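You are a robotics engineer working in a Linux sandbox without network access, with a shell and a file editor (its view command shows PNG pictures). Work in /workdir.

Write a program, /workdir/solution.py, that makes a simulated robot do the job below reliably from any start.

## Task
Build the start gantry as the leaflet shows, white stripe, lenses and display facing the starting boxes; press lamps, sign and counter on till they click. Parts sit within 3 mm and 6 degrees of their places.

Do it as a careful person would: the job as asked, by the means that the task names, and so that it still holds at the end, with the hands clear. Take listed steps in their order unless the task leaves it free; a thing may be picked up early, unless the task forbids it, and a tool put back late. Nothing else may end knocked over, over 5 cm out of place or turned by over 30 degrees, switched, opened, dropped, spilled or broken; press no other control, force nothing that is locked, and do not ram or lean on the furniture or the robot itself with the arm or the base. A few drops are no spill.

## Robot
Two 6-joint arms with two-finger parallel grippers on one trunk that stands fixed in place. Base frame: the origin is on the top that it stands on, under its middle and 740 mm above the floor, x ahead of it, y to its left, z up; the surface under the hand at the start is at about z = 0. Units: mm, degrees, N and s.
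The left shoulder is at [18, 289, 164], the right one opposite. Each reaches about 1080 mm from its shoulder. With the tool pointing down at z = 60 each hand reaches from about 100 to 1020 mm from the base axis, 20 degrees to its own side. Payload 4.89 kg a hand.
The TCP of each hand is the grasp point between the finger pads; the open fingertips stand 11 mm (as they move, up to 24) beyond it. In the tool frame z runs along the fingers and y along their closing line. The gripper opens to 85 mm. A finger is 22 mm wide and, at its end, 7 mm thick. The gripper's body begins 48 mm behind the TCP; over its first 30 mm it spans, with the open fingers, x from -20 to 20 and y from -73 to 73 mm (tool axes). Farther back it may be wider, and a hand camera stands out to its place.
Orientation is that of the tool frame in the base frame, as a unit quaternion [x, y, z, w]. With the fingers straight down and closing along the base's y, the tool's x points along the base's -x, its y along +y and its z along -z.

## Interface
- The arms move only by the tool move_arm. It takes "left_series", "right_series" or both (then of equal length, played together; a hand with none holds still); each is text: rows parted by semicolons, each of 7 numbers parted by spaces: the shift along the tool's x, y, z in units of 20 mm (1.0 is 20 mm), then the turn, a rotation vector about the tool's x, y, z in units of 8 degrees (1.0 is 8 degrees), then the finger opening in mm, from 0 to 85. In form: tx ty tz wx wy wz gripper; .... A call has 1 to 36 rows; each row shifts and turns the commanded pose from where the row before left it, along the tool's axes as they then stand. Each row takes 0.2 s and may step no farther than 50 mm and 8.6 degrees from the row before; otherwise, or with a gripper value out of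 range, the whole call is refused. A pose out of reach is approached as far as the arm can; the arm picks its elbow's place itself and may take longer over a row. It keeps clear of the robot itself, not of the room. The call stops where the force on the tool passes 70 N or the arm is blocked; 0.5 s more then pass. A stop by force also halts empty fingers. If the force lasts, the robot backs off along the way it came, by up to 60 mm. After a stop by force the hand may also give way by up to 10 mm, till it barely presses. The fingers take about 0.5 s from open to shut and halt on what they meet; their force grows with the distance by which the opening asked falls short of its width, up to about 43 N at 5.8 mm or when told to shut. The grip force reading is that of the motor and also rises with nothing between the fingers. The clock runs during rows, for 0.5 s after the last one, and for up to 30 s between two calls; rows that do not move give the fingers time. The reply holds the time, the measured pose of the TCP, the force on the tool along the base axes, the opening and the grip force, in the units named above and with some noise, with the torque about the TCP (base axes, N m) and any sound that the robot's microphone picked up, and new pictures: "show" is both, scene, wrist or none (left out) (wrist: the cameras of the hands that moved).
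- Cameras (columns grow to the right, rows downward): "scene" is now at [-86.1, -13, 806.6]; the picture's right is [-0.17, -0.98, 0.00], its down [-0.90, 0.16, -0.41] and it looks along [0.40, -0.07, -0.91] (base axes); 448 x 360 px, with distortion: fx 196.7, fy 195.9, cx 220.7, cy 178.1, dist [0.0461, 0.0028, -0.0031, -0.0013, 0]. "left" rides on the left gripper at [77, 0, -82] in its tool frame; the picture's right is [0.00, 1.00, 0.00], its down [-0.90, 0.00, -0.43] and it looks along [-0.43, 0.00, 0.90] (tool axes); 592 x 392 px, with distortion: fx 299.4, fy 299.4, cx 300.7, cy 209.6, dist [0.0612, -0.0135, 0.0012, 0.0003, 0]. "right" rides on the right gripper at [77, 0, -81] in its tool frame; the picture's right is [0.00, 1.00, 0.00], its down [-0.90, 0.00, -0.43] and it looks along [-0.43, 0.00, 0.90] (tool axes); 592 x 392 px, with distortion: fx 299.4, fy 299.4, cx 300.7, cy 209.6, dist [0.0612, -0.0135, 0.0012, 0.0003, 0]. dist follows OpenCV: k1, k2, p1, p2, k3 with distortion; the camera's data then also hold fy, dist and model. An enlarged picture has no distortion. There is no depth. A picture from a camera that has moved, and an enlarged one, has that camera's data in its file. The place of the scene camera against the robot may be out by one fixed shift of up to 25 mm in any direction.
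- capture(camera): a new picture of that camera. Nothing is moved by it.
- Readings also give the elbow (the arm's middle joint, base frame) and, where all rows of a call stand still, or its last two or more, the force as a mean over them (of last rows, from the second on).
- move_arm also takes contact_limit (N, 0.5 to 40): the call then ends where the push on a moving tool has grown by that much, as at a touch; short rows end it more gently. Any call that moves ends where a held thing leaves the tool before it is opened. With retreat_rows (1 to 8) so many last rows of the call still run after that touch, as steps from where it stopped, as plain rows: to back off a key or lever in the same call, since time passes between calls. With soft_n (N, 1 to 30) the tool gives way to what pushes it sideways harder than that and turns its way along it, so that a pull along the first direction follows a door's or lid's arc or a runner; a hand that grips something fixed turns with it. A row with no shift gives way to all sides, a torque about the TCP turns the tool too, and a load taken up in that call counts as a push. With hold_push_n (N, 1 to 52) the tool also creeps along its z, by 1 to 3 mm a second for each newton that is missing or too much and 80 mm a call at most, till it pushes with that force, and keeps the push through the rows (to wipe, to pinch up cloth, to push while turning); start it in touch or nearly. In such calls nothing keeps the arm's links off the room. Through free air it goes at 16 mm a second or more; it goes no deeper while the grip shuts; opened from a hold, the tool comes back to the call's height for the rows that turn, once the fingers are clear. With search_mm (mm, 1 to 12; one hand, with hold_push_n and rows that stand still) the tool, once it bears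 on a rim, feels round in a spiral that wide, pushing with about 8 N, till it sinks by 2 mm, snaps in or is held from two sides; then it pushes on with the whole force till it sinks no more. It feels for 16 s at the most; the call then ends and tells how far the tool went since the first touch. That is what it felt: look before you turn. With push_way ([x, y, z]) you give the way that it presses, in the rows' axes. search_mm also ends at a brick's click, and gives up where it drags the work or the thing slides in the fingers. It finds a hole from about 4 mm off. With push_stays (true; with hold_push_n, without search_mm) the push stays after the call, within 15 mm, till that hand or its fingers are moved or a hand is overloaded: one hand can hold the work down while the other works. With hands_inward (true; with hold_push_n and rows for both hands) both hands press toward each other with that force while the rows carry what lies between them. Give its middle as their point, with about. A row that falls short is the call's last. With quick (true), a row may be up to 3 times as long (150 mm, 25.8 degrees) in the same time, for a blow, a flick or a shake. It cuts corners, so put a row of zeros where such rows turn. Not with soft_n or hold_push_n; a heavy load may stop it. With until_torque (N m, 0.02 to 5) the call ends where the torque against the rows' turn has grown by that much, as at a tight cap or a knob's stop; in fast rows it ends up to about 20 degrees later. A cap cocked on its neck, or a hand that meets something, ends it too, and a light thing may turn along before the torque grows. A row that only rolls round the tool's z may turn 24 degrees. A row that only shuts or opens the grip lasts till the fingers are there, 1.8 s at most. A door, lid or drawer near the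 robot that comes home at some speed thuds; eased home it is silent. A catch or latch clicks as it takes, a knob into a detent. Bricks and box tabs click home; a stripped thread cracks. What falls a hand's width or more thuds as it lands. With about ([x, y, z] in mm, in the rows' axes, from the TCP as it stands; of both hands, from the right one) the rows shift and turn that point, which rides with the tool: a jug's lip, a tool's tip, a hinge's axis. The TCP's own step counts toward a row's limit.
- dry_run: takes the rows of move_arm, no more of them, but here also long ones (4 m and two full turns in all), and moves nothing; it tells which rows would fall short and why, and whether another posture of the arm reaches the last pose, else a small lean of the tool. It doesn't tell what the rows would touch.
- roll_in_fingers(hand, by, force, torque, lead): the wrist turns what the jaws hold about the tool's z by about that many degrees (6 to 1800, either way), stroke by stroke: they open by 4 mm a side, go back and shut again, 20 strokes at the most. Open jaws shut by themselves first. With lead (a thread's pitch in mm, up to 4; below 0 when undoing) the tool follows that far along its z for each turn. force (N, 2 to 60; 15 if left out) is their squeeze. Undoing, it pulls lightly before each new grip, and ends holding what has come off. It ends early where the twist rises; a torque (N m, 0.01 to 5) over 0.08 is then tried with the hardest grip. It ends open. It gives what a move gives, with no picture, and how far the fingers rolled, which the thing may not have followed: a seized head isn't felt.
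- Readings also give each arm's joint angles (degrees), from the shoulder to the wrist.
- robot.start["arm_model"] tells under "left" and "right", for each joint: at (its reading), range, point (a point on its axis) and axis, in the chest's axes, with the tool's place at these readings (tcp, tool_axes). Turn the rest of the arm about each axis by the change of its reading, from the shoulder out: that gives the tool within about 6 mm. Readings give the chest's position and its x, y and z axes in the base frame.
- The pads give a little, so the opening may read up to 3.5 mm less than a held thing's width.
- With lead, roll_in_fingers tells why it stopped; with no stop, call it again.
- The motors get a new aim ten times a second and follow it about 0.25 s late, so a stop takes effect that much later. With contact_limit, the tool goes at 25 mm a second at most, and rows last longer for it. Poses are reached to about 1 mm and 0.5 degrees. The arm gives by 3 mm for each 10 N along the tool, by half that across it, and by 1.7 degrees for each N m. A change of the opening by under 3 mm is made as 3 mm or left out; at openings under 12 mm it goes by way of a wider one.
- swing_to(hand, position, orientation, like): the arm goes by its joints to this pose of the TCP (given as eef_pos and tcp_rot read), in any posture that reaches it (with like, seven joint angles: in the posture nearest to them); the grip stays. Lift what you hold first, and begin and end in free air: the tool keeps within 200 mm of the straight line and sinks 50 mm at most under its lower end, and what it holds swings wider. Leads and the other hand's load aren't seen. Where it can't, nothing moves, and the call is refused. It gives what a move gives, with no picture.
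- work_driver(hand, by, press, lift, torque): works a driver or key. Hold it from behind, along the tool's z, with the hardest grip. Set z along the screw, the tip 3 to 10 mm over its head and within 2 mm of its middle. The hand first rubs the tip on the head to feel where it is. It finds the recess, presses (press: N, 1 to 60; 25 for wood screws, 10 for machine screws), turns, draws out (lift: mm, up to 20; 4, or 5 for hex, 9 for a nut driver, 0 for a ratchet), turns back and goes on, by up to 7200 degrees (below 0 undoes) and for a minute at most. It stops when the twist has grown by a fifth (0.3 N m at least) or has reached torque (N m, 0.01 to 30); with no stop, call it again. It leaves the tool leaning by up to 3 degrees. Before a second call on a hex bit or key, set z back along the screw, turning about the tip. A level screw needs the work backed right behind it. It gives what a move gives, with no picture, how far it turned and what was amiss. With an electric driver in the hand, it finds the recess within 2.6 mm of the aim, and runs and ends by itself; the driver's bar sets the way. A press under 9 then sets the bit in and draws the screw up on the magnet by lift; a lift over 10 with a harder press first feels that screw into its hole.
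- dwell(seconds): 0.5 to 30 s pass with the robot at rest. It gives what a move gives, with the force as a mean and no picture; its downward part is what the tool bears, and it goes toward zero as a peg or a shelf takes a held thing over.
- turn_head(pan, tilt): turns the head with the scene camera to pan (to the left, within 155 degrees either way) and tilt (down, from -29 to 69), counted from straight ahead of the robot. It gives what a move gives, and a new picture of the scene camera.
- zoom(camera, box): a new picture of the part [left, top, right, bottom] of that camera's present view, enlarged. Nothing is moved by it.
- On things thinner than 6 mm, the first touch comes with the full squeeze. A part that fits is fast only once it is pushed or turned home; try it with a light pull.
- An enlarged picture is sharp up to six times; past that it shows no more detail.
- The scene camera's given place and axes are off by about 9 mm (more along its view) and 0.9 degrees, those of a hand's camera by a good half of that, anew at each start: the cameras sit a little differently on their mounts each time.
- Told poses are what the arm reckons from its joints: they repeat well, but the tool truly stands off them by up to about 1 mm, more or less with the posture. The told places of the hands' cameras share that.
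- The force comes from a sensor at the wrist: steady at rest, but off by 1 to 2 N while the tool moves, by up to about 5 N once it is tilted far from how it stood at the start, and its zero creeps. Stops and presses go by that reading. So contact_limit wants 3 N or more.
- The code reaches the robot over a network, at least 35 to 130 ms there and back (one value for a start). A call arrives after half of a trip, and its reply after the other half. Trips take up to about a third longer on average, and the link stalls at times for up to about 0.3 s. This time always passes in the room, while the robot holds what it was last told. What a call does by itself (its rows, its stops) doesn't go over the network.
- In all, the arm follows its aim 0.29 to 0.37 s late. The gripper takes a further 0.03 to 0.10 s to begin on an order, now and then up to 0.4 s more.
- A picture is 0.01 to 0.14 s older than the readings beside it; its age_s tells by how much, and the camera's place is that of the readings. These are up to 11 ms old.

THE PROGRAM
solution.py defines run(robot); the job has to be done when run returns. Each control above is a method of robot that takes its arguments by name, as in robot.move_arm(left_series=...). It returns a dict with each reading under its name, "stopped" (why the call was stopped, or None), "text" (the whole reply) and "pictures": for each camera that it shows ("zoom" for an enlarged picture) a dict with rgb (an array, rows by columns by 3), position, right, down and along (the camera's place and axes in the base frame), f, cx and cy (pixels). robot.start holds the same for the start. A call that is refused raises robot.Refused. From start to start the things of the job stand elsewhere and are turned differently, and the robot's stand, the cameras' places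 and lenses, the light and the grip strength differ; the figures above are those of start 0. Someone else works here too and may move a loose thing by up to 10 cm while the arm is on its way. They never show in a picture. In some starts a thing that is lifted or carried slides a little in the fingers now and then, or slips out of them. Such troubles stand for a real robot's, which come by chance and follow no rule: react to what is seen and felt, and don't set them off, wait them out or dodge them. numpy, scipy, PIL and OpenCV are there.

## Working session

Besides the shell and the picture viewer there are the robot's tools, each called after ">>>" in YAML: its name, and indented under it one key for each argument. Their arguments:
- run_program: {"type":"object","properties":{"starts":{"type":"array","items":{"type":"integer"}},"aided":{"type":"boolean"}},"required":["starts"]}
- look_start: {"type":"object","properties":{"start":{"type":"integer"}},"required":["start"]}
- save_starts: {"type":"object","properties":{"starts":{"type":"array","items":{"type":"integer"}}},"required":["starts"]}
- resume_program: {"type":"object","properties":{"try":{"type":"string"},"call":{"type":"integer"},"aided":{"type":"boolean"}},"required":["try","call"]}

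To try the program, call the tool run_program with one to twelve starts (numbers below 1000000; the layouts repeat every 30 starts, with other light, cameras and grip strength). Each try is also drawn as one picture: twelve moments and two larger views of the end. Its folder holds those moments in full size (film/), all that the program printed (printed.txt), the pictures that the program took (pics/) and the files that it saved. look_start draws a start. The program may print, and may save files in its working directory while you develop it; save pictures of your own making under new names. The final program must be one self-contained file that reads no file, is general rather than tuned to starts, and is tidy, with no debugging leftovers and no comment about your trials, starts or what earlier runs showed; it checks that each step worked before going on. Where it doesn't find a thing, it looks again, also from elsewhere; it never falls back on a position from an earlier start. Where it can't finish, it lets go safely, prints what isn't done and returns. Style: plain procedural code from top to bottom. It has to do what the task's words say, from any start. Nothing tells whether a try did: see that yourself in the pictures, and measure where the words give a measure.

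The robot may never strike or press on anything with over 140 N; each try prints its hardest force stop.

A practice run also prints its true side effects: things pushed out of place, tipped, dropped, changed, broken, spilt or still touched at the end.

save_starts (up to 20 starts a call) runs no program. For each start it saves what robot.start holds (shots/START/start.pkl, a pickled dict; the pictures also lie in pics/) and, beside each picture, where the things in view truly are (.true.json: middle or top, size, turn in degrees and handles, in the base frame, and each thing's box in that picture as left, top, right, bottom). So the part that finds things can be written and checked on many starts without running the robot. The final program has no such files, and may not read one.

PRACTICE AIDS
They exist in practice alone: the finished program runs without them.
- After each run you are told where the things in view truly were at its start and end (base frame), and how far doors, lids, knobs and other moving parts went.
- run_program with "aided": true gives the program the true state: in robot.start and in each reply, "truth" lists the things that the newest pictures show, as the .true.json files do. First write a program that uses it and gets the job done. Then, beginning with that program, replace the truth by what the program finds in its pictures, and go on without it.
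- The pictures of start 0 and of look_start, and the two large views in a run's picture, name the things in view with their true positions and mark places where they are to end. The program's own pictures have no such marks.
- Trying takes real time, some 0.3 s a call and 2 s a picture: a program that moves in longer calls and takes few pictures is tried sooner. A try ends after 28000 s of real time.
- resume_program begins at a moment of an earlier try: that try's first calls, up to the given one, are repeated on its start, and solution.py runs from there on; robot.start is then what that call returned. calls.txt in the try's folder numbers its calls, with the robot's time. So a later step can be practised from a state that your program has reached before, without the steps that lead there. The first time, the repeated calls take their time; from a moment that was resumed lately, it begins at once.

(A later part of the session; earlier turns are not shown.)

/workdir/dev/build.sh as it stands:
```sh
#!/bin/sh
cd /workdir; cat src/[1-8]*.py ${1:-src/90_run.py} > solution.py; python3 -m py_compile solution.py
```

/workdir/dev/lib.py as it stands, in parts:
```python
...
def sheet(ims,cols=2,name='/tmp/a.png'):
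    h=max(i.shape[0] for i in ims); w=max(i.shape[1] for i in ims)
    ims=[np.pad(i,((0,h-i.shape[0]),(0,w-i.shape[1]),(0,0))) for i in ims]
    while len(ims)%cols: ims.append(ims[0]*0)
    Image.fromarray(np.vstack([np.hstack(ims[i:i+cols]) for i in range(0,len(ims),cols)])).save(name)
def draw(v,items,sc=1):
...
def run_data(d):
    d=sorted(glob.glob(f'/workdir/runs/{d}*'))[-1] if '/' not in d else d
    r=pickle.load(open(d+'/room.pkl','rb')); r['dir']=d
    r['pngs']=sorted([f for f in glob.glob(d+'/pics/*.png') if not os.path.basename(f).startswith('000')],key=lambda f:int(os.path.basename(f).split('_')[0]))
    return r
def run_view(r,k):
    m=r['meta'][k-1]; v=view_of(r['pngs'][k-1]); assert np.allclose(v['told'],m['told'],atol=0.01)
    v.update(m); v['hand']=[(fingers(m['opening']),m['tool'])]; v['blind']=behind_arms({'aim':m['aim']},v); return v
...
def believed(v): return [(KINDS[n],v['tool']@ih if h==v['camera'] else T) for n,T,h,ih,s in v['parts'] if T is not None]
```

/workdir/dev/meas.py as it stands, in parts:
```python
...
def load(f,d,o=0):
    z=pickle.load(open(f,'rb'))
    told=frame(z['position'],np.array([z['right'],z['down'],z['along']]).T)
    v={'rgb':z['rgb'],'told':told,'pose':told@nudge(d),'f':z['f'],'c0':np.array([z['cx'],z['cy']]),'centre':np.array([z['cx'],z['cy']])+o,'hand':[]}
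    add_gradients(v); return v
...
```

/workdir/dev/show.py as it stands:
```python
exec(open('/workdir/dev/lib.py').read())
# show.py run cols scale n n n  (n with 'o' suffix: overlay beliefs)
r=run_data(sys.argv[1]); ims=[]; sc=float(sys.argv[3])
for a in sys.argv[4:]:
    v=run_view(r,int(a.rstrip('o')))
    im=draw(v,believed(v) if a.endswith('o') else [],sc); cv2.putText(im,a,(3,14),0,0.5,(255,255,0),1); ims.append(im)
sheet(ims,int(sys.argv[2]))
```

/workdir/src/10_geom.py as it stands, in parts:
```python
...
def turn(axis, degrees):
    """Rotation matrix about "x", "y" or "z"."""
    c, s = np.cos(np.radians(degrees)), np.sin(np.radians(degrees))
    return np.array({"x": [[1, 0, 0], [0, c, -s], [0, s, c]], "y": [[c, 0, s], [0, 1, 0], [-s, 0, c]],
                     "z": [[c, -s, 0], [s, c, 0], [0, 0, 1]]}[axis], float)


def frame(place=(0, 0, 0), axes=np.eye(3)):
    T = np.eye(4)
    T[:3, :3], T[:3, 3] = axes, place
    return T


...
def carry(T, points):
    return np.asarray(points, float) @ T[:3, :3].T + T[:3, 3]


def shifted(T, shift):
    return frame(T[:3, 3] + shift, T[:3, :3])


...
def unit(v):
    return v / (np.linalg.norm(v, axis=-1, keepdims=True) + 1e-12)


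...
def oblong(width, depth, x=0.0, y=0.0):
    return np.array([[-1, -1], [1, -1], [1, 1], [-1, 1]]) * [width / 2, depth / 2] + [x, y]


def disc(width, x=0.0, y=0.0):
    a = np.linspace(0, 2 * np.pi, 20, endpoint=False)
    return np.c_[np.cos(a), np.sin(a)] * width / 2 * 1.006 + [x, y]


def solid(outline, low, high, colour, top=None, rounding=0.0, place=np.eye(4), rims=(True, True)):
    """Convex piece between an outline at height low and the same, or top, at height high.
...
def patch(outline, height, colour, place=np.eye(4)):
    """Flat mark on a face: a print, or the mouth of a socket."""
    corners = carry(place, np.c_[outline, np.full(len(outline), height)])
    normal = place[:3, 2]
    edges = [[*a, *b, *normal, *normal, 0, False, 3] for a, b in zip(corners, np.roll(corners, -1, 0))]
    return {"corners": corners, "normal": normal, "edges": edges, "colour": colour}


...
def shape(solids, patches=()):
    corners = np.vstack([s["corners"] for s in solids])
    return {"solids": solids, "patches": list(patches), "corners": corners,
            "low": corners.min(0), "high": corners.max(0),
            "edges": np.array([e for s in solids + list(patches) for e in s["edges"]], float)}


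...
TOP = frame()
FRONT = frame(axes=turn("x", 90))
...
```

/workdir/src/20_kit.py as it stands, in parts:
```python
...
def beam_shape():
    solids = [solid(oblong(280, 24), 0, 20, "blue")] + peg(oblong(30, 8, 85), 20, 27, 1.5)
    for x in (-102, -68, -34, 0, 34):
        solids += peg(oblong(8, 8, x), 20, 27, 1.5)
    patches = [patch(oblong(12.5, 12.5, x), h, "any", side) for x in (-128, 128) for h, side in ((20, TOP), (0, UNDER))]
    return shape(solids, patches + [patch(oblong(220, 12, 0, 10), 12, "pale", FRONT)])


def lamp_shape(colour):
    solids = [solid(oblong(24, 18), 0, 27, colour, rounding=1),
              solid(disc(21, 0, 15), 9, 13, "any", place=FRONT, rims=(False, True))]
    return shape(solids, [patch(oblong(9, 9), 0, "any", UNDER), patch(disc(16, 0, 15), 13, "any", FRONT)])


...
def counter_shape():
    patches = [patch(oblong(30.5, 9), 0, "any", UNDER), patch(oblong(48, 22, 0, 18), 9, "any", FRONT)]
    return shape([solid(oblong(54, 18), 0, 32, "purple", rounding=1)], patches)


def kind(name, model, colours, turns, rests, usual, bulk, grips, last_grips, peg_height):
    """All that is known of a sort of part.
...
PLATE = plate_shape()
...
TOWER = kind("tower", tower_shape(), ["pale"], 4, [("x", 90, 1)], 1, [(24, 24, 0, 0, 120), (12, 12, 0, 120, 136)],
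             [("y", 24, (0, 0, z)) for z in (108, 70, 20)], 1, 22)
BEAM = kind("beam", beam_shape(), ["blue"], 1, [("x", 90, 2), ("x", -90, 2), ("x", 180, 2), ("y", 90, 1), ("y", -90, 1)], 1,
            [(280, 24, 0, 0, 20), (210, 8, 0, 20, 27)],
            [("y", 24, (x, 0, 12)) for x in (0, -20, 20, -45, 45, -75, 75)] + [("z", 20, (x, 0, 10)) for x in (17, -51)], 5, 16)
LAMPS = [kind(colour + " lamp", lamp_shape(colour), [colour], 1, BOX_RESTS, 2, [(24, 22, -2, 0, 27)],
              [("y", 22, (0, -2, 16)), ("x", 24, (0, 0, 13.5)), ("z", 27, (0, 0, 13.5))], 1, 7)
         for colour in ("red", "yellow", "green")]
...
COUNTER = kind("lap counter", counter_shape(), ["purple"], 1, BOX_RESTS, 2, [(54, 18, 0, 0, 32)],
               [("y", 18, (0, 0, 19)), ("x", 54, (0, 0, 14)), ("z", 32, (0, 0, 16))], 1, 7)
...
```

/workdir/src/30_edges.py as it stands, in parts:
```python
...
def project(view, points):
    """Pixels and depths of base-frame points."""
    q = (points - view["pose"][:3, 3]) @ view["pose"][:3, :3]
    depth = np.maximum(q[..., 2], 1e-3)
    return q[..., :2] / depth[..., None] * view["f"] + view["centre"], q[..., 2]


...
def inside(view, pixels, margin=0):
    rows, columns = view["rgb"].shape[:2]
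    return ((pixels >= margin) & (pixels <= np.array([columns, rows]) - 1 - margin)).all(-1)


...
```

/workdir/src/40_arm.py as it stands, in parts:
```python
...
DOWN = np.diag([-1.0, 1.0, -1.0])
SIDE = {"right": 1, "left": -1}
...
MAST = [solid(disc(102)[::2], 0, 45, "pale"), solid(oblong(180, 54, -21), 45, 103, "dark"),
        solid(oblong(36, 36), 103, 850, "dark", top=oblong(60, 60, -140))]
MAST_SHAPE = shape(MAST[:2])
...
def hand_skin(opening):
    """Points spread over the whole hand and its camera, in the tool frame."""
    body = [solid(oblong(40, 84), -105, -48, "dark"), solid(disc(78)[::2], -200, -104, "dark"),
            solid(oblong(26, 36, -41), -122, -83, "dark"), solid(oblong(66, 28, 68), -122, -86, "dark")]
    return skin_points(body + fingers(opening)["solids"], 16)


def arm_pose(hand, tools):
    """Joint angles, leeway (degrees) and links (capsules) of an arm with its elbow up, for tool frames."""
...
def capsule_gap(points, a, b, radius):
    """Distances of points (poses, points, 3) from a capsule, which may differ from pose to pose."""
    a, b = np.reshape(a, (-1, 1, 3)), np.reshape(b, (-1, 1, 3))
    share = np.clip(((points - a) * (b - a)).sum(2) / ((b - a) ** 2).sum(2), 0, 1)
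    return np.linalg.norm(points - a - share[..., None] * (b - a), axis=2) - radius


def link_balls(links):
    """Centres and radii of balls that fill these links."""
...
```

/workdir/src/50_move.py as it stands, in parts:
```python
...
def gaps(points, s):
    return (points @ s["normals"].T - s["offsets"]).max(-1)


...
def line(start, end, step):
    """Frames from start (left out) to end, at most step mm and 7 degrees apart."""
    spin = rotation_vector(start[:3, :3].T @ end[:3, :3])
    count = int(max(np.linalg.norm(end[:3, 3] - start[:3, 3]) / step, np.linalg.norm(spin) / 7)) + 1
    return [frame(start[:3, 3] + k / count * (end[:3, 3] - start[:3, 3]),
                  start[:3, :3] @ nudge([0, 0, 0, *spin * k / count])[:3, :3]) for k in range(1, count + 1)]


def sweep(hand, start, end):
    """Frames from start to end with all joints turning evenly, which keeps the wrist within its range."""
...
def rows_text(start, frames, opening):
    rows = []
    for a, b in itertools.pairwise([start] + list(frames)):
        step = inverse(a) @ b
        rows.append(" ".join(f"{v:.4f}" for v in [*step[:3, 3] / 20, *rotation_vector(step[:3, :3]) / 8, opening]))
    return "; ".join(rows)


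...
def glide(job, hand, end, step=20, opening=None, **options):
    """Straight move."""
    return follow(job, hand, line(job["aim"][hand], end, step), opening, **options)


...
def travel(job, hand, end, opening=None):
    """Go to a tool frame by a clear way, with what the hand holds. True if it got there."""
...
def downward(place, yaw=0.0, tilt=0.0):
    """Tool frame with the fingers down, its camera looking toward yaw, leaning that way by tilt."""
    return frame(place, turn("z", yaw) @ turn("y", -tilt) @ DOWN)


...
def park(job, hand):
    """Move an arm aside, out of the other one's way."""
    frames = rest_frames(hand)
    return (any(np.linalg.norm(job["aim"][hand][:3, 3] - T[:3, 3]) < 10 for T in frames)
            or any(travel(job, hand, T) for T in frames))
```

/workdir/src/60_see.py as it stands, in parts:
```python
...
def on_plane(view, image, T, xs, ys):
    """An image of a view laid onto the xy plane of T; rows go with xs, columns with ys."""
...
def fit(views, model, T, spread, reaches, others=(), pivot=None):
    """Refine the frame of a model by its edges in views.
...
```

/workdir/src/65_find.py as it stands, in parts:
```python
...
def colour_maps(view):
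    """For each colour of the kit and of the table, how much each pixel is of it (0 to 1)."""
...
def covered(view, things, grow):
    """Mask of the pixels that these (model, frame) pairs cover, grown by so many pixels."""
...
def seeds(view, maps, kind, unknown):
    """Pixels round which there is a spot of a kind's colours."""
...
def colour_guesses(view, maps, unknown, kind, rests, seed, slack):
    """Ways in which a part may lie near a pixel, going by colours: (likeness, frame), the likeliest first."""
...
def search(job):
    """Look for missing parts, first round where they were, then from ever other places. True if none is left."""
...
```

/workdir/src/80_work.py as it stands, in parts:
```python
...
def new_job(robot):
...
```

```bash
cd /workdir; cat > dev/odd.sh <<'E'
#!/bin/sh
# odd.sh run-glob [context]: the unusual lines of the logs
for d in /workdir/runs/$1*; do echo "== $d"; grep -E -B${2:-0} "TRUTH|LOST|NO |GONE|BLOCKED|NOT THERE|STOP|FAILED|SOUND|Error|DONE|in hand|UNSEATED" $d/log.txt | grep -v "^--" | cut -c1-190 | head -${3:-40}; done
E
chmod +x dev/odd.sh; tail -22 runs/014_start0/log.txt | cut -c1-220; echo; tail -18 runs/014_start4/log.txt | cut -c1-320
```

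```text
  in hand #112 0.54 0.86 [-9.4 -0.   8.3] [ 0.  19.1 -0. ]
  set down [0.9 0.1 2. ] [ 460. -470.    2.] tilt 64
take tower r #116 [392.  99.  70.] 0.78 0.2 0.4 tilt 0 seat
  in hand #117 0.71 0.71 [ 0.2 -0.1  0.2] [ 0.   0.1 -0. ]
  in hand #118 0.66 0.66 [-0.1 -0.1  0.1] [ 0.1  0.  -0. ]
  support #119 0.97 [0.3 0.2 0. ] 0.0
   lower [-0.1 -0.2 -0.1] [-0.8, -1.2, 6.0] ["right joints allow a turn about the tool's z of: [140.0, -200.0]", 'chest position: [0.1, 0.1, 164.1]', 'chest axes: [[1.0, 0.0, 0.0001], [0.0, 1.0, 0.0], [-0.0001, 0.0, 1.0]
  seated #120 0.77 [ 0.2 -0.4  0.1] [-0.2  0.   0.3]
take tower r #123 [ 482. -373.   70.] 0.76 0.7 0.2 tilt 0 seat
  in hand #124 0.71 0.71 [ 0.1 -0.3  0.2] [ 0.1  0.1 -0. ]
STOP right 0.6 [ 394. -303.  175.] stopped in row 9 (right hand): the held thing left the tool; the commanded pose is now the measured one stopped in row 9 (right hand): the held thing left the tool; the commanded pose i
LOST tower 0.0 [ 395. -303.  122.] ['head pan, tilt: [-9.9, 65.9]', 'stopped in row 9 (right hand): the held thing left the tool; the commanded pose is now the measured one']
NO WAY over
  TRUTH #125 493s lattice tower [511.0, -342.0, 14.0] -29.0 90 off 325
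FAILED Traceback (most recent call last):
  File "solution.py", line 1684, in run
    build(job)
    ~~~~~^^^^^
  File "solution.py", line 1646, in build
    raise RuntimeError(f"a {kind['name']} is not in its place")
RuntimeError: a tower is not in its place


STOP right 230.6 [ 152. -505.   32.] None head pan, tilt: [-30.2, 63.8]
NO WAY over
STOP right 31.6 [ 152. -505.   32.] None head pan, tilt: [-30.2, 63.8]
NO WAY over
FAILED Traceback (most recent call last):
  File "solution.py", line 1684, in run
    build(job)
    ~~~~~^^^^^
  File "solution.py", line 1644, in build
    bring(job, small)
    ~~~~~^^^^^^^^^^^^
  File "solution.py", line 1614, in bring
    carry_out(job, plan)
    ~~~~~~~~~^^^^^^^^^^^
  File "solution.py", line 1593, in carry_out
    raise RuntimeError(f"the {part['kind']['name']} could not be put back")
RuntimeError: the sign could not be put back
```

```bash
cd /workdir; grep -A5 "take red lamp r #141" runs/014_start14/log.txt | sed 's/.*head pan/head pan/' | cut -c1-500; grep -c click runs/014_start14/log.txt; grep  click runs/014_start14/log.txt | sed 's/\(.\{30\}\).*head pan/\1 head pan/' | cut -c1-300;  tail -32 runs/014_start4/log.txt | head -14| cut -c1-320; dev/odd.sh 014_start0 | head -20
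```

```text
take red lamp r #141 [249. 159.  15.] 0.93 1.0 0.6 tilt 0 seat
  support #144 0.82 [-0.1 -0.4 -0. ] 0.0
head pan, tilt: [-9.0, 64.5]']
head pan, tilt: [-9.0, 64.5]', 'heard: snap', 'stopped in row 8 (right hand): it sank and bears again, or is held from two sides; the commanded pose is now the measured one']
head pan, tilt: [-9.0, 64.5]']
head pan, tilt: [-9.0, 64.5]
0
  seated #77 0.89 [-0.5  0.3 -0.8] [ 0.2 -0.  -0. ]
take red lamp r #81 [433. 107.  13.] 0.96 0.5 0.4 tilt 15 
  set down [ 0.2  0.1 -0. ] [292.  17.  15.] tilt 15
  TRUTH #87 232s red start lamp [238.0, -42.0, 13.0] -60.0 90 off 68
GONE red lamp #87
spot red lamp [239. -43.  16.] 0.88 [(160, 0.94), (139, 0.95), (46, 0.65)]
take red lamp r #93 [237. -43.  13.] 0.91 2.1 1.8 tilt 32 
  set down [0.1 0.1 0.6] [282. -21.   2.] tilt 58
take yellow lamp r #101 [229. -93.  13.] 0.96 0.2 0.1 tilt 45 
  set down [ 0.   0.3 -0.1] [488. -80.   2.] tilt 46
take green lamp r #109 [374. -21.  13.] 0.95 0.8 0.3 tilt 45 
  set down [ 0.3 -0.3 -0.4] [368. -50.   2.] tilt 45
take sign r #115 [ 146. -503.    6.] 0.98 0.3 1.0 tilt 57 
STOP right 31.4 [ 152. -505.   32.] None head pan, tilt: [-30.2, 63.8]
== /workdir/runs/014_start0
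  in hand #100 0.97 0.97 [-2.   0.   0.8] [ 0.2  3.4 -0.3]
  TRUTH #112 429s purple lap counter [462.0, -466.0, 39.0] 150.0 3 off 5
  in hand #112 0.54 0.86 [-9.4 -0.   8.3] [ 0.  19.1 -0. ]
  in hand #117 0.71 0.71 [ 0.2 -0.1  0.2] [ 0.   0.1 -0. ]
  in hand #118 0.66 0.66 [-0.1 -0.1  0.1] [ 0.1  0.  -0. ]
  in hand #124 0.71 0.71 [ 0.1 -0.3  0.2] [ 0.1  0.1 -0. ]
STOP right 0.6 [ 394. -303.  175.] stopped in row 9 (right hand): the held thing left the tool; the commanded pose is now the measured one stopped in row 9 (right hand): the held thing left 
LOST tower 0.0 [ 395. -303.  122.] ['head pan, tilt: [-9.9, 65.9]', 'stopped in row 9 (right hand): the held thing left the tool; the commanded pose is now the measured one']
NO WAY over
  TRUTH #125 493s lattice tower [511.0, -342.0, 14.0] -29.0 90 off 325
FAILED Traceback (most recent call last):
    raise RuntimeError(f"a {kind['name']} is not in its place")
RuntimeError: a tower is not in its place
```

```bash
cd /workdir; python3 dev/show.py 014_start14 2 1.1 184o 186o 187o 190o
```

```text
(no output)
```

View /tmp/a.png

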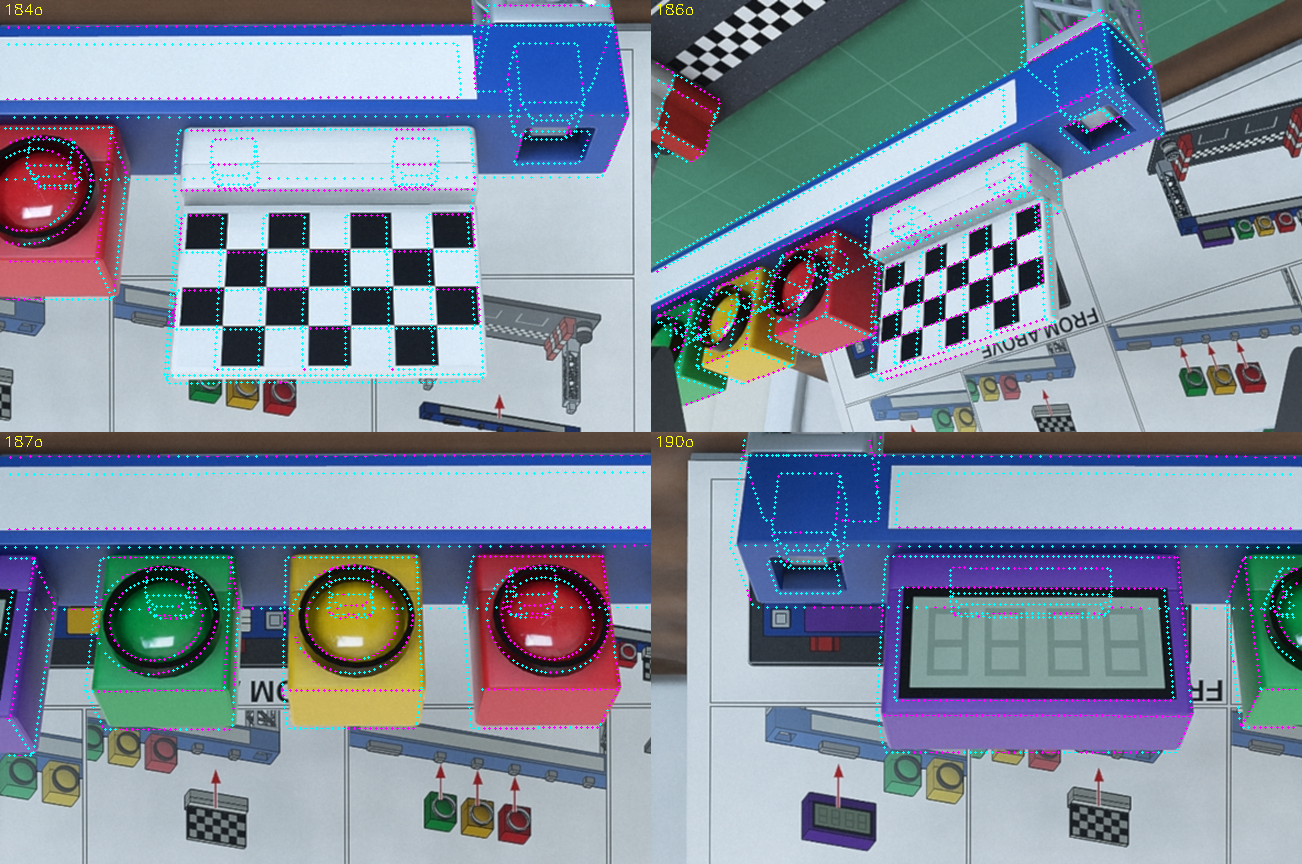

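```bash
cd /workdir; grep -o "heard[^']*" runs/014_start14/log.txt | sort | uniq -c; grep "heard" runs/014_start14/log.txt | cut -c1-50
```

```text
      5 heard: snap
   press [-0.3 -0.2 -0.1] [0.1, -0.4, 1.7] ['right
   press [ 1.7 -0.2  0.1] [-2.4, -2.6, 30.5] ['rig
   press [ 1.6  0.4 -0.2] [-0.6, -0.4, 31.3] ['rig
   press [0.6 0.1 0.1] [-2.4, -4.1, 30.4] ['right_
   press [ 1.7 -0.2 -0. ] [-3.5, -3.0, 31.0] ['rig
```

```bash
cd /workdir; cat > /tmp/t.py <<'E'
exec(open('/workdir/dev/lib.py').read())
r=run_data('014_start14')
def peaks(a,t):
    g=np.abs(np.gradient(cv2.GaussianBlur(a.astype(np.float32)[None],(0,0),1.0)[0],axis=0)).sum(1)
    return [round(float(t[i]),1) for i in range(1,len(g)-1) if g[i]>g[i-1] and g[i]>=g[i+1] and g[i]>0.22*g.max()]
def prof(k,kind,place,depth,xs,zs):
    v=run_view(r,k); T=r['plate']@frame(place)
    T,f,_=fit([v],shape(kind['solids']),T,[1,1,1,.3,.3,.3],(2,1.3,0.8,0.6))
    P=T@FRONT@frame([0,0,depth])
    t=np.arange(xs[0],xs[1],0.1); a=on_plane(v,v['rgb'],P,t,np.array([xs[2],xs[2]+.3,xs[2]+.6])).mean(1); px=peaks(a,t)
    t=np.arange(zs[0],zs[1],0.1); a=on_plane(v,v['rgb'],P,np.array([zs[2],zs[2]+.3,zs[2]+.6]),t).mean(0)
    print(k,kind['name'],round(f,2),'x',px,'z',peaks(a,t))
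prof(184,BEAM,(0,28,120),12,(-143,-90,10),(-3,23,-100))
prof(190,BEAM,(0,28,120),12,(90,143,10),(-3,23,100))
prof(190,COUNTER,(85,28,140),9,(-30,30,26),(-2,34,20.5))
prof(187,LAMPS[1],(0,28,140),13,(-14,14,15),(0,30,0))
prof(187,LAMPS[1],(0,28,140),11,(-14,14,15),(0,30,0))
prof(187,LAMPS[1],(0,28,140),9,(-14,14,15),(0,30,0))
v=run_view(r,186); a=v['rgb'][180:330,20:260]; b=run_view(r,188)['rgb'][100:330,150:450]
sheet([cv2.resize(a,None,fx=2.5,fy=2.5,interpolation=cv2.INTER_CUBIC),cv2.resize(b,None,fx=2,fy=2,interpolation=cv2.INTER_CUBIC),draw(run_view(r,128),believed(run_view(r,128))[5:6]+believed(run_view(r,128))[4:5]),run_view(r,128)['rgb']])
E
python3 /tmp/t.py
```

```text
184 beam 0.56 x [-142.1, -141.7, -140.0, -112.7] z [0.2, 2.9, 16.9, 22.7]
190 beam 0.53 x [112.4, 139.8] z [0.1, 0.5, 2.9, 17.0, 20.0, 22.3]
190 lap counter 0.94 x [-28.6, -28.0, -26.6, -23.9, -22.0, 22.1, 23.9, 26.7] z [-1.8, 0.4, 7.4, 9.5, 27.2, 29.3]
187 yellow lamp 0.88 x [-11.7, -10.3, -9.2, 8.8, 9.9, 11.5, 12.5, 12.9, 13.3] z [0.5, 2.7, 4.9, 8.3, 19.2, 21.0, 23.1, 23.9, 25.1, 26.9]
187 yellow lamp 0.88 x [-11.8, -10.3, -9.2, -8.7, 8.3, 8.7, 9.8, 11.6, 12.6, 13.0, 13.3] z [1.6, 3.8, 7.2, 18.2, 20.1, 22.2, 23.0, 24.2, 26.0]
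187 yellow lamp 0.88 x [-12.0, -10.3, -9.1, -8.7, 8.2, 8.7, 9.8, 11.7, 12.7] z [0.4, 2.6, 6.1, 17.2, 19.1, 21.2, 22.0, 23.2, 25.1]
```

View /tmp/a.png

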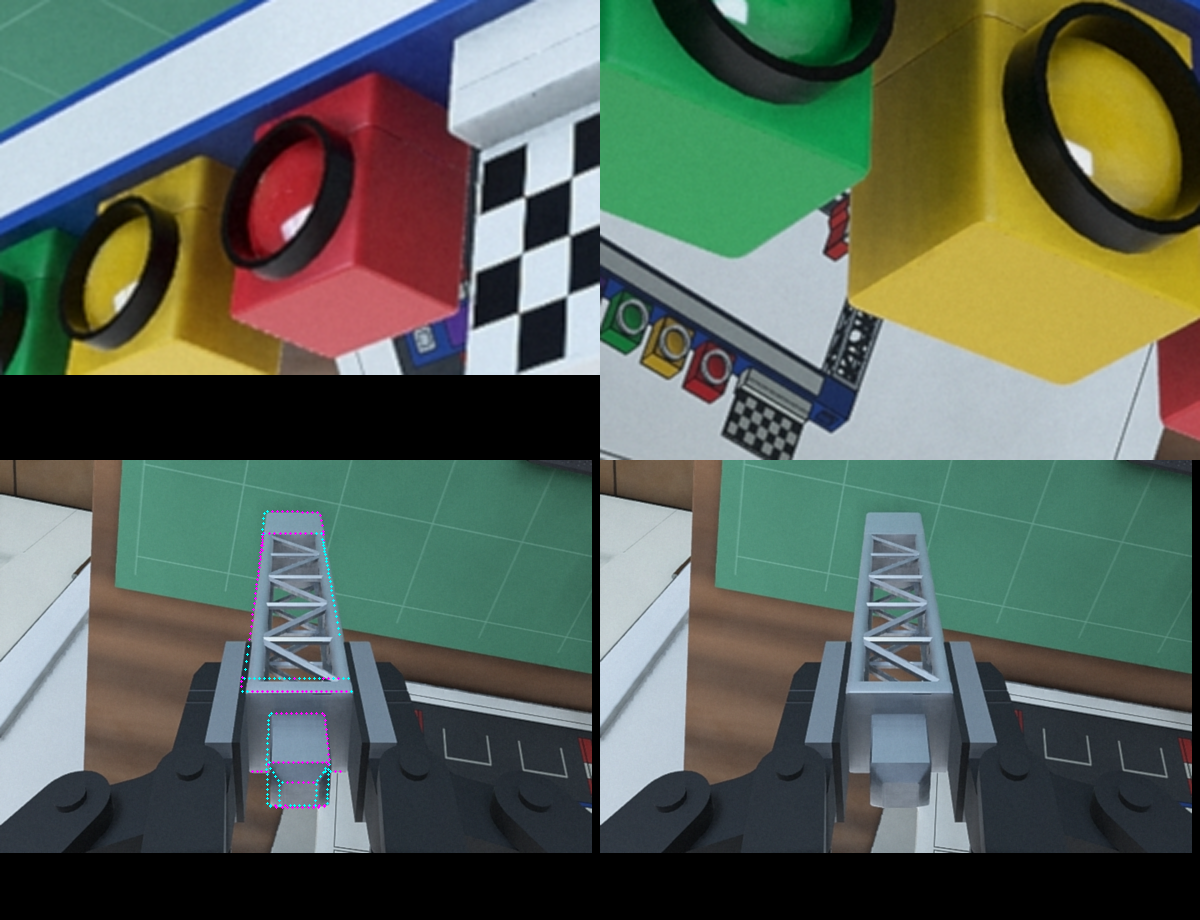

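```bash
cd /workdir; python3 - <<'E'
s=open('src/20_kit.py').read()
s=s.replace('oblong(220, 12, 0, 10), 12','oblong(225, 14, 0, 10), 12')
s=s.replace('solid(disc(21, 0, 15), 9, 13, "any"','solid(disc(20.3, 0, 15), 9, 13, "any"').replace('patch(disc(16, 0, 15), 13','patch(disc(18, 0, 15), 13')
s=s.replace('''patch(oblong(48, 22, 0, 18), 9, "any", FRONT)]''','''patch(oblong(48, 22, 0, 18.3), 9, "any", FRONT),
               patch(oblong(44, 17.8, 0, 18.3), 9, "any", FRONT)]''')
open('src/20_kit.py','w').write(s)
E
cat > /tmp/t.py <<'E'
exec(open('/workdir/dev/lib.py').read())
r=run_data('014_start0'); print(len(r['meta']))
ims=[]
for k in range(125,len(r['meta'])+1):
    m=r['meta'][k-1]
    if m['f']<400:
        v=run_view(r,k); p,d=project(v,np.array([511,-342,14.]))
        if inside(v,p,40) and len(ims)<4:
            maps=colour_maps(v); unknown=covered(v,v['hand']+[(PLATE,r['plate']),(MAST_SHAPE,TOP)]+believed(v),2)|v['blind']
            sd=seeds(v,maps,TOWER,unknown)
            rough=[colour_guesses(v,maps,unknown,TOWER,TOWER['rests'],s,8+.55*TOWER['radius']) for s in sd]
            print(k,p.round(),[(round(g[0][0],2),carry(g[0][1],TOWER['middle']).round().tolist()) for g in rough if g])
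            im=v['rgb'].copy()
            for s in sd: cv2.circle(im,tuple(s.astype(int).tolist()),4,(255,0,0),1)
            ims+=[im,np.dstack([maps['pale']*255]*3).astype(np.uint8)]
sheet(ims)
E
python3 /tmp/t.py
```

```text
258
125 [232. 304.] [(0.67, [588.0, -538.0, 14.0]), (0.7, [579.0, -540.0, 14.0]), (0.7, [579.0, -541.0, 14.0]), (0.7, [579.0, -541.0, 14.0])]
148 [162. 144.] [(0.72, [643.0, -382.0, 14.0]), (0.71, [645.0, -341.0, 14.0]), (0.72, [644.0, -380.0, 14.0]), (0.59, [616.0, -30.0, 14.0]), (0.79, [582.0, -178.0, 70.0]), (0.69, [706.0, -328.0, 14.0]), (0.6, [618.0, -35.0, 14.0]), (0.72, [637.0, -191.0, 14.0]), (0.72, [643.0, -382.0, 14.0]), (0.72, [644.0, -380.0, 14.0]), (0.71, [645.0, -341.0, 14.0])]
```

View /tmp/a.png

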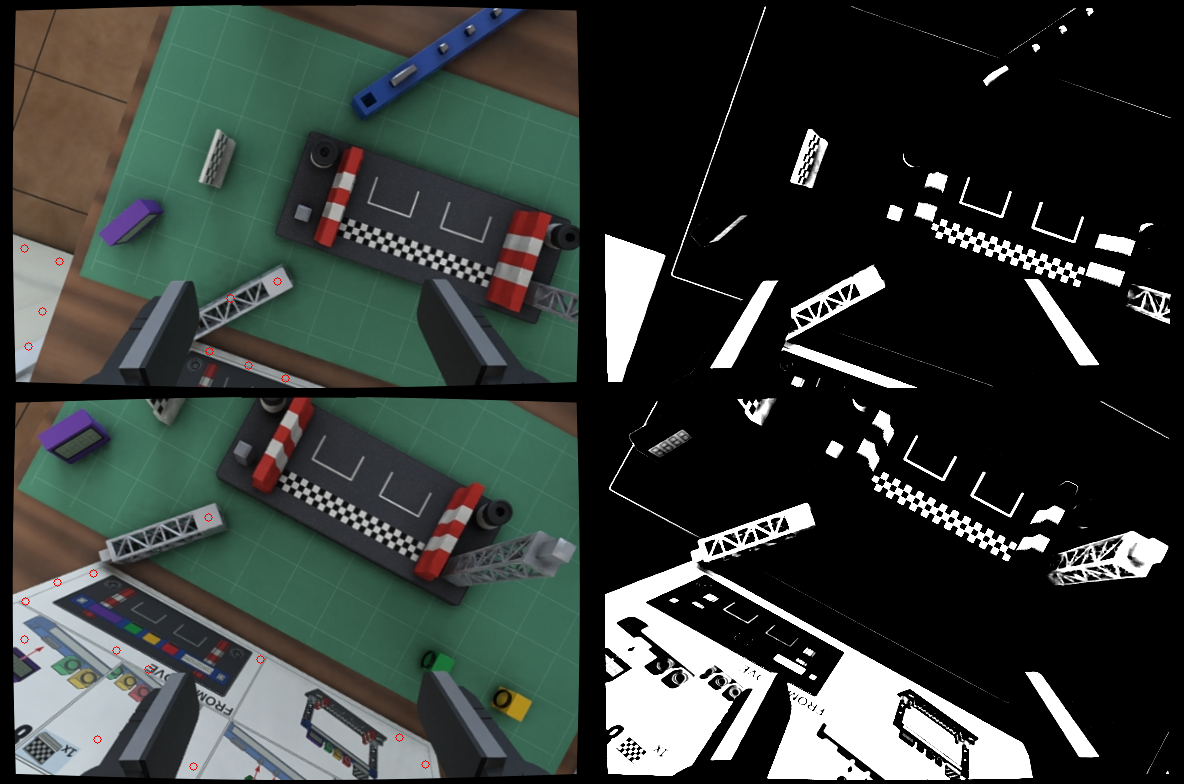

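```bash
cd /workdir; cat > dev/t_probe.py <<'E'

import pickle
def run(robot):
    job=new_job(robot); job["near"][:]=-50; job["round"][:]=-50
    for hand in SIDE: glide(job, hand, shifted(job["aim"][hand], [0, 0, max(0, 370 - job["aim"][hand][2, 3])]), 40)
    park(job,"left")
    travel(job,"right",downward([400,-420,250]),70)
    rng=np.random.default_rng(0); out=[]
    while len(out)<260:
        r,a,z=rng.uniform(105,300),rng.uniform(-80,90),rng.uniform(10,140)
        if len(out)%4==3:
            p=[rng.uniform(60,170),rng.uniform(-150,100),rng.uniform(10,200)]
        else: p=[60+r*np.cos(np.radians(a)),-420+r*np.sin(np.radians(a)),z]
        T=frame(p,turn("z",rng.uniform(0,360))@turn("y",rng.uniform(-60,60))@DOWN)
        J,l,links=arm_pose("right",T[None])
        if l[0]<-3: continue
        pts=carry(T,hand_skin(70))[None]
        g=min([capsule_gap(pts,*k).min() for k in links[:6]]+[gaps(pts[0],s).min() for s in MAST])
        if not -15<g<45 and l[0]>3: continue
        A=shifted(T,[*unit(T[:2,3]-([0,0] if len(out)%4==3 else [60,-420]))*110,30])
        if arm_pose("right",A[None])[1][0]<2: continue
        B=shifted(A,[0,0,100]); sw=sweep("right",job["aim"]["right"],B)
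        fr=sw[::max(1,len(sw)//6)]+[B,A]; n0=len(fr); fr+=line(A,T,5)[:36-n0]
        try: t=robot.dry_run(right_series=rows_text(job["aim"]["right"],fr,70))["text"]
        except robot.Refused as e: t="REF"+str(e)
        out.append((fr,n0,t))
    pickle.dump(out,open("p.pkl","wb"))
E
dev/build.sh dev/t_probe.py
```

```text
(no output)
```

>>> run_program:
  starts: [4]
  aided: true

```text
start 4: the program ran to its end; ended at 29 s after 264 calls; force stops 0; side effects: none; picture: runs/015_start4/film.png
truly, at the start (base frame, mm): striped barrier middle [100.0, -211.0, 15.0], turned -123.0 degrees; tyre stack middle [460.0, -213.0, 17.0], turned 167.0 degrees; lattice tower middle [442.0, 10.0, 70.0], turned -99.0 degrees; striped barrier middle [414.0, -511.0, 17.0], turned -178.0 degrees; tyre stack middle [497.0, -367.0, 17.0], turned 77.0 degrees; lattice tower middle [479.0, -573.0, 70.0], turned -68.0 degrees; blue gantry beam middle [272.0, -326.0, 16.0], turned -90.0 degrees; red start lamp middle [433.0, 107.0, 13.0], turned 46.0 degrees; yellow start lamp middle [230.0, -94.0, 13.0], turned -160.0 degrees; green start lamp middle [374.0, -21.0, 13.0], turned -4.0 degrees; chequered sign middle [147.0, -503.0, 6.0], turned 71.0 degrees; purple lap counter middle [509.0, -276.0, 11.0], turned 130.0 degrees; gantry leaflet middle [665.0, -288.0, 133.0], turned -90.0 degrees; start plate middle [365.0, -275.0, 19.0], turned -90.0 degrees; teal body shell middle [359.0, 190.0, 24.0], turned -93.0 degrees; red top deck middle [445.0, 300.0, 14.0], turned -90.0 degrees
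truly, at the end (base frame, mm): striped barrier middle [100.0, -211.0, 15.0], turned -123.0 degrees; tyre stack middle [460.0, -213.0, 17.0], turned 167.0 degrees; lattice tower middle [442.0, 10.0, 70.0], turned -99.0 degrees; striped barrier middle [414.0, -511.0, 17.0], turned -178.0 degrees; tyre stack middle [497.0, -367.0, 17.0], turned 77.0 degrees; lattice tower middle [479.0, -573.0, 70.0], turned -68.0 degrees; blue gantry beam middle [272.0, -326.0, 16.0], turned -90.0 degrees; red start lamp middle [433.0, 107.0, 13.0], turned 46.0 degrees; yellow start lamp middle [230.0, -94.0, 13.0], turned -160.0 degrees; green start lamp middle [374.0, -21.0, 13.0], turned -4.0 degrees; purple lap counter middle [509.0, -276.0, 11.0], turned 130.0 degrees; start plate middle [365.0, -275.0, 19.0], turned -90.0 degrees; gantry leaflet middle [665.0, -288.0, 133.0], turned -90.0 degrees; orange kit motor middle [455.0, 553.0, 10.0], turned -84.0 degrees; kit chassis middle [355.0, 425.0, 70.0], turned -90.0 degrees
```

```bash
cd /workdir; cat > /tmp/t.py <<'E'
exec(open('/workdir/dev/lib.py').read())
import re,collections
o=pickle.load(open('runs/015_start4/p.pkl','rb'))
c=collections.Counter(re.sub(r'[-\d.]+','N',t)[:330] for _,_,t in o)
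for k,n in c.most_common(5): print(n,k)
print([t for _,_,t in o if 'short' in t][3][:600])
E
python3 /tmp/t.py
```

```text
144 every row is in reach
16 right hand would fall short: row N, N (row N: the arm would meet the robot's body; short by N mm and N degrees; no clear posture reaches the last pose from here; it does with the tool turned by [N, N, N] degrees about the base axes)
13 right hand would fall short: row N (row N: the arm would meet the robot's body; short by N mm and N degrees; no clear posture reaches the last pose from here; it does with the tool turned by [N, N, N] degrees about the base axes)
8 right hand would fall short: row N, N, N, N, N (row N: the arm would meet the robot's body; short by N mm and N degrees; no clear posture reaches the last pose from here; it does with the tool turned by [N, N, N] degrees about the base axes)
8 right hand would fall short: row N, N, N, N (row N: the arm would meet the robot's body; short by N mm and N degrees; no clear posture reaches the last pose from here; it does with the tool turned by [N, N, N] degrees about the base axes)
right hand would fall short: row 29, 30, 31, 32, 33, 34, 35, 36 (row 29: the arm would meet the robot's body; short by 7.0 mm and 0.0 degrees; no clear posture reaches the last pose from here; it does with the tool turned by [-11.0, 28.0, 4.0] degrees about the base axes)
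```

```bash
cd /workdir; cat > /tmp/t.py <<'E'
exec(open('/workdir/dev/lib.py').read())
import re,collections
o=pickle.load(open('runs/015_start4/p.pkl','rb'))
rows=[]
def feats(T):
    J,l,links=arm_pose('right',T[None]); sk=hand_skin(70); pts=carry(T,sk)[None]
    tcp=np.array([carry(T,[0,0,z]) for z in np.arange(-200,1,10)])[None]
    g=[capsule_gap(pts,*k)[0] for k in links[:6]]
    mast=np.min([gaps(pts[0],s) for s in MAST],0)
    cs,rs=link_balls(links[6:])
    w=[(capsule_gap(cs,*k)-rs).min() for k in links[:4]]
    return [J[0,2]]+[x.min() for x in g]+[mast.min()]+w+[capsule_gap(tcp,*k).min() for k in links[:6]]+[min(gaps(tcp[0],s).min() for s in MAST)]
bad=[];good=[]
for fr,n0,t in o:
    m=re.search(r'\(row (\d+): ([^;]*)',t)
    k=int(m.group(1))-1 if m else len(fr)
    if m and k>=n0: bad.append((m.group(2),feats(fr[k])))
    if k>n0: good.append(feats(fr[k-1]))
print(collections.Counter(b[0] for b in bad))
G=np.array(good); names='bend h0 h1 h2 h3 h4 h5 mast w0 w1 w2 w3 a0 a1 a2 a3 a4 a5 amast'.split()
print('good min',dict(zip(names,np.r_[G[:,0].max(),G[:,1:].min(0)].round().tolist())))
B=np.array([b[1] for b in bad]); print(names)
key=B[:,1:8].min(1); 
for i in np.argsort(-key)[:34]: print(B[i].round().astype(int).tolist(),bad[i][0][14:30])
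E
python3 /tmp/t.py
```

```text
Counter({"the arm would meet the robot's body": 97})
good min {'bend': 160.0, 'h0': 14.0, 'h1': 16.0, 'h2': -9.0, 'h3': 22.0, 'h4': 298.0, 'h5': -7.0, 'mast': -14.0, 'w0': 89.0, 'w1': 38.0, 'w2': 35.0, 'w3': 32.0, 'a0': 43.0, 'a1': 56.0, 'a2': 50.0, 'a3': 63.0, 'a4': 313.0, 'a5': 82.0, 'amast': 14.0}
['bend', 'h0', 'h1', 'h2', 'h3', 'h4', 'h5', 'mast', 'w0', 'w1', 'w2', 'w3', 'a0', 'a1', 'a2', 'a3', 'a4', 'a5', 'amast']
[159, 111, 116, 93, 101, 407, 85, 512, 130, 38, 40, 34, 146, 167, 146, 155, 435, 123, 559] meet the robot's
[160, 100, 114, 108, 122, 402, 81, 368, 129, 38, 39, 34, 165, 181, 162, 171, 427, 118, 441] meet the robot's
[160, 98, 112, 72, 86, 409, 91, 353, 135, 35, 39, 33, 163, 179, 136, 144, 438, 128, 450] meet the robot's
[160, 91, 104, 71, 80, 409, 89, 451, 139, 33, 39, 33, 156, 172, 130, 139, 439, 127, 533] meet the robot's
[117, 440, 434, 434, 367, 390, 73, 53, 362, 321, 315, 247, 504, 480, 471, 398, 415, 111, 85] meet the robot's
[160, 110, 120, 133, 149, 340, 39, 367, 86, 40, 31, 28, 179, 187, 183, 185, 372, 82, 391] meet the robot's
[160, 37, 47, 40, 65, 407, 55, 444, 142, 33, 41, 34, 86, 102, 108, 124, 441, 115, 510] meet the robot's
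[144, 78, 69, 26, 38, 376, 96, 465, 199, 144, 114, 122, 125, 129, 48, 59, 429, 131, 511] meet the robot's
[147, 26, 36, 59, 99, 396, 51, 98, 163, 124, 128, 112, 70, 83, 118, 168, 439, 99, 122] meet the robot's
[155, 90, 88, 26, 34, 406, 95, 147, 178, 61, 72, 63, 149, 157, 94, 103, 443, 131, 233] meet the robot's
[155, 25, 46, 51, 62, 405, 76, 180, 147, 71, 77, 68, 54, 72, 106, 128, 442, 114, 220] meet the robot's
[141, 112, 89, 25, 34, 330, 98, 518, 230, 158, 129, 138, 159, 153, 58, 69, 427, 133, 579] meet the robot's
[157, 50, 65, 25, 34, 406, 96, 452, 142, 54, 62, 54, 113, 132, 81, 91, 442, 131, 504] meet the robot's
[142, 96, 93, 24, 33, 327, 101, 365, 200, 159, 125, 133, 151, 157, 58, 71, 426, 135, 390] meet the robot's
[155, 75, 67, 24, 33, 406, 85, 457, 185, 66, 78, 68, 120, 127, 92, 101, 442, 124, 523] meet the robot's
[159, 86, 62, 24, 44, 409, 93, 481, 150, 34, 43, 36, 160, 162, 112, 120, 443, 129, 574] meet the robot's
[150, 89, 50, 24, 33, 402, 79, 310, 207, 99, 103, 98, 122, 119, 90, 101, 440, 123, 367] meet the robot's
[151, 109, 94, 23, 32, 403, 97, 406, 208, 93, 98, 92, 164, 163, 89, 100, 440, 133, 453] meet the robot's
[148, 100, 70, 23, 34, 401, 87, 171, 219, 109, 111, 107, 138, 129, 90, 100, 439, 124, 221] meet the robot's
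[154, 97, 101, 23, 31, 403, 104, 100, 178, 69, 78, 70, 162, 168, 85, 97, 441, 136, 161] meet the robot's
[147, 28, 40, 64, 97, 358, 22, 108, 169, 127, 131, 114, 71, 84, 119, 166, 439, 103, 131] meet the robot's
[155, 91, 97, 22, 30, 384, 102, 276, 175, 66, 76, 68, 156, 165, 83, 94, 441, 135, 336] meet the robot's
[147, 101, 103, 22, 31, 387, 102, 228, 197, 122, 105, 114, 160, 169, 73, 86, 435, 136, 266] meet the robot's
[153, 60, 62, 22, 30, 401, 93, 148, 173, 81, 78, 82, 108, 120, 70, 78, 439, 129, 210] meet the robot's
[149, 21, 35, 40, 52, 397, 76, 411, 158, 112, 106, 104, 38, 51, 80, 111, 438, 115, 455] meet the robot's
[149, 94, 88, 21, 30, 358, 98, 388, 199, 104, 94, 102, 147, 154, 71, 81, 437, 133, 451] meet the robot's
[153, 101, 93, 21, 30, 405, 98, 440, 194, 77, 87, 78, 160, 162, 88, 98, 441, 133, 502] meet the robot's
[159, 118, 121, 21, 35, 397, 112, 312, 144, 35, 46, 38, 184, 168, 86, 98, 441, 142, 348] meet the robot's
[150, 103, 108, 21, 30, 395, 104, 531, 189, 102, 93, 99, 167, 175, 79, 92, 437, 137, 596] meet the robot's
[156, 83, 92, 20, 28, 403, 102, 522, 164, 56, 67, 58, 148, 159, 79, 90, 441, 135, 588] meet the robot's
[157, 77, 75, 20, 28, 406, 91, 394, 173, 53, 65, 56, 130, 141, 90, 98, 443, 127, 457] meet the robot's
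[157, 35, 20, 27, 72, 403, 50, 378, 155, 52, 63, 54, 84, 84, 94, 133, 440, 98, 412] meet the robot's
[151, 100, 104, 19, 28, 363, 104, 118, 187, 94, 88, 92, 163, 171, 78, 90, 438, 137, 175] meet the robot's
[145, 55, 51, 19, 30, 341, 64, 125, 195, 135, 115, 125, 71, 66, 60, 91, 433, 117, 156] meet the robot's
```

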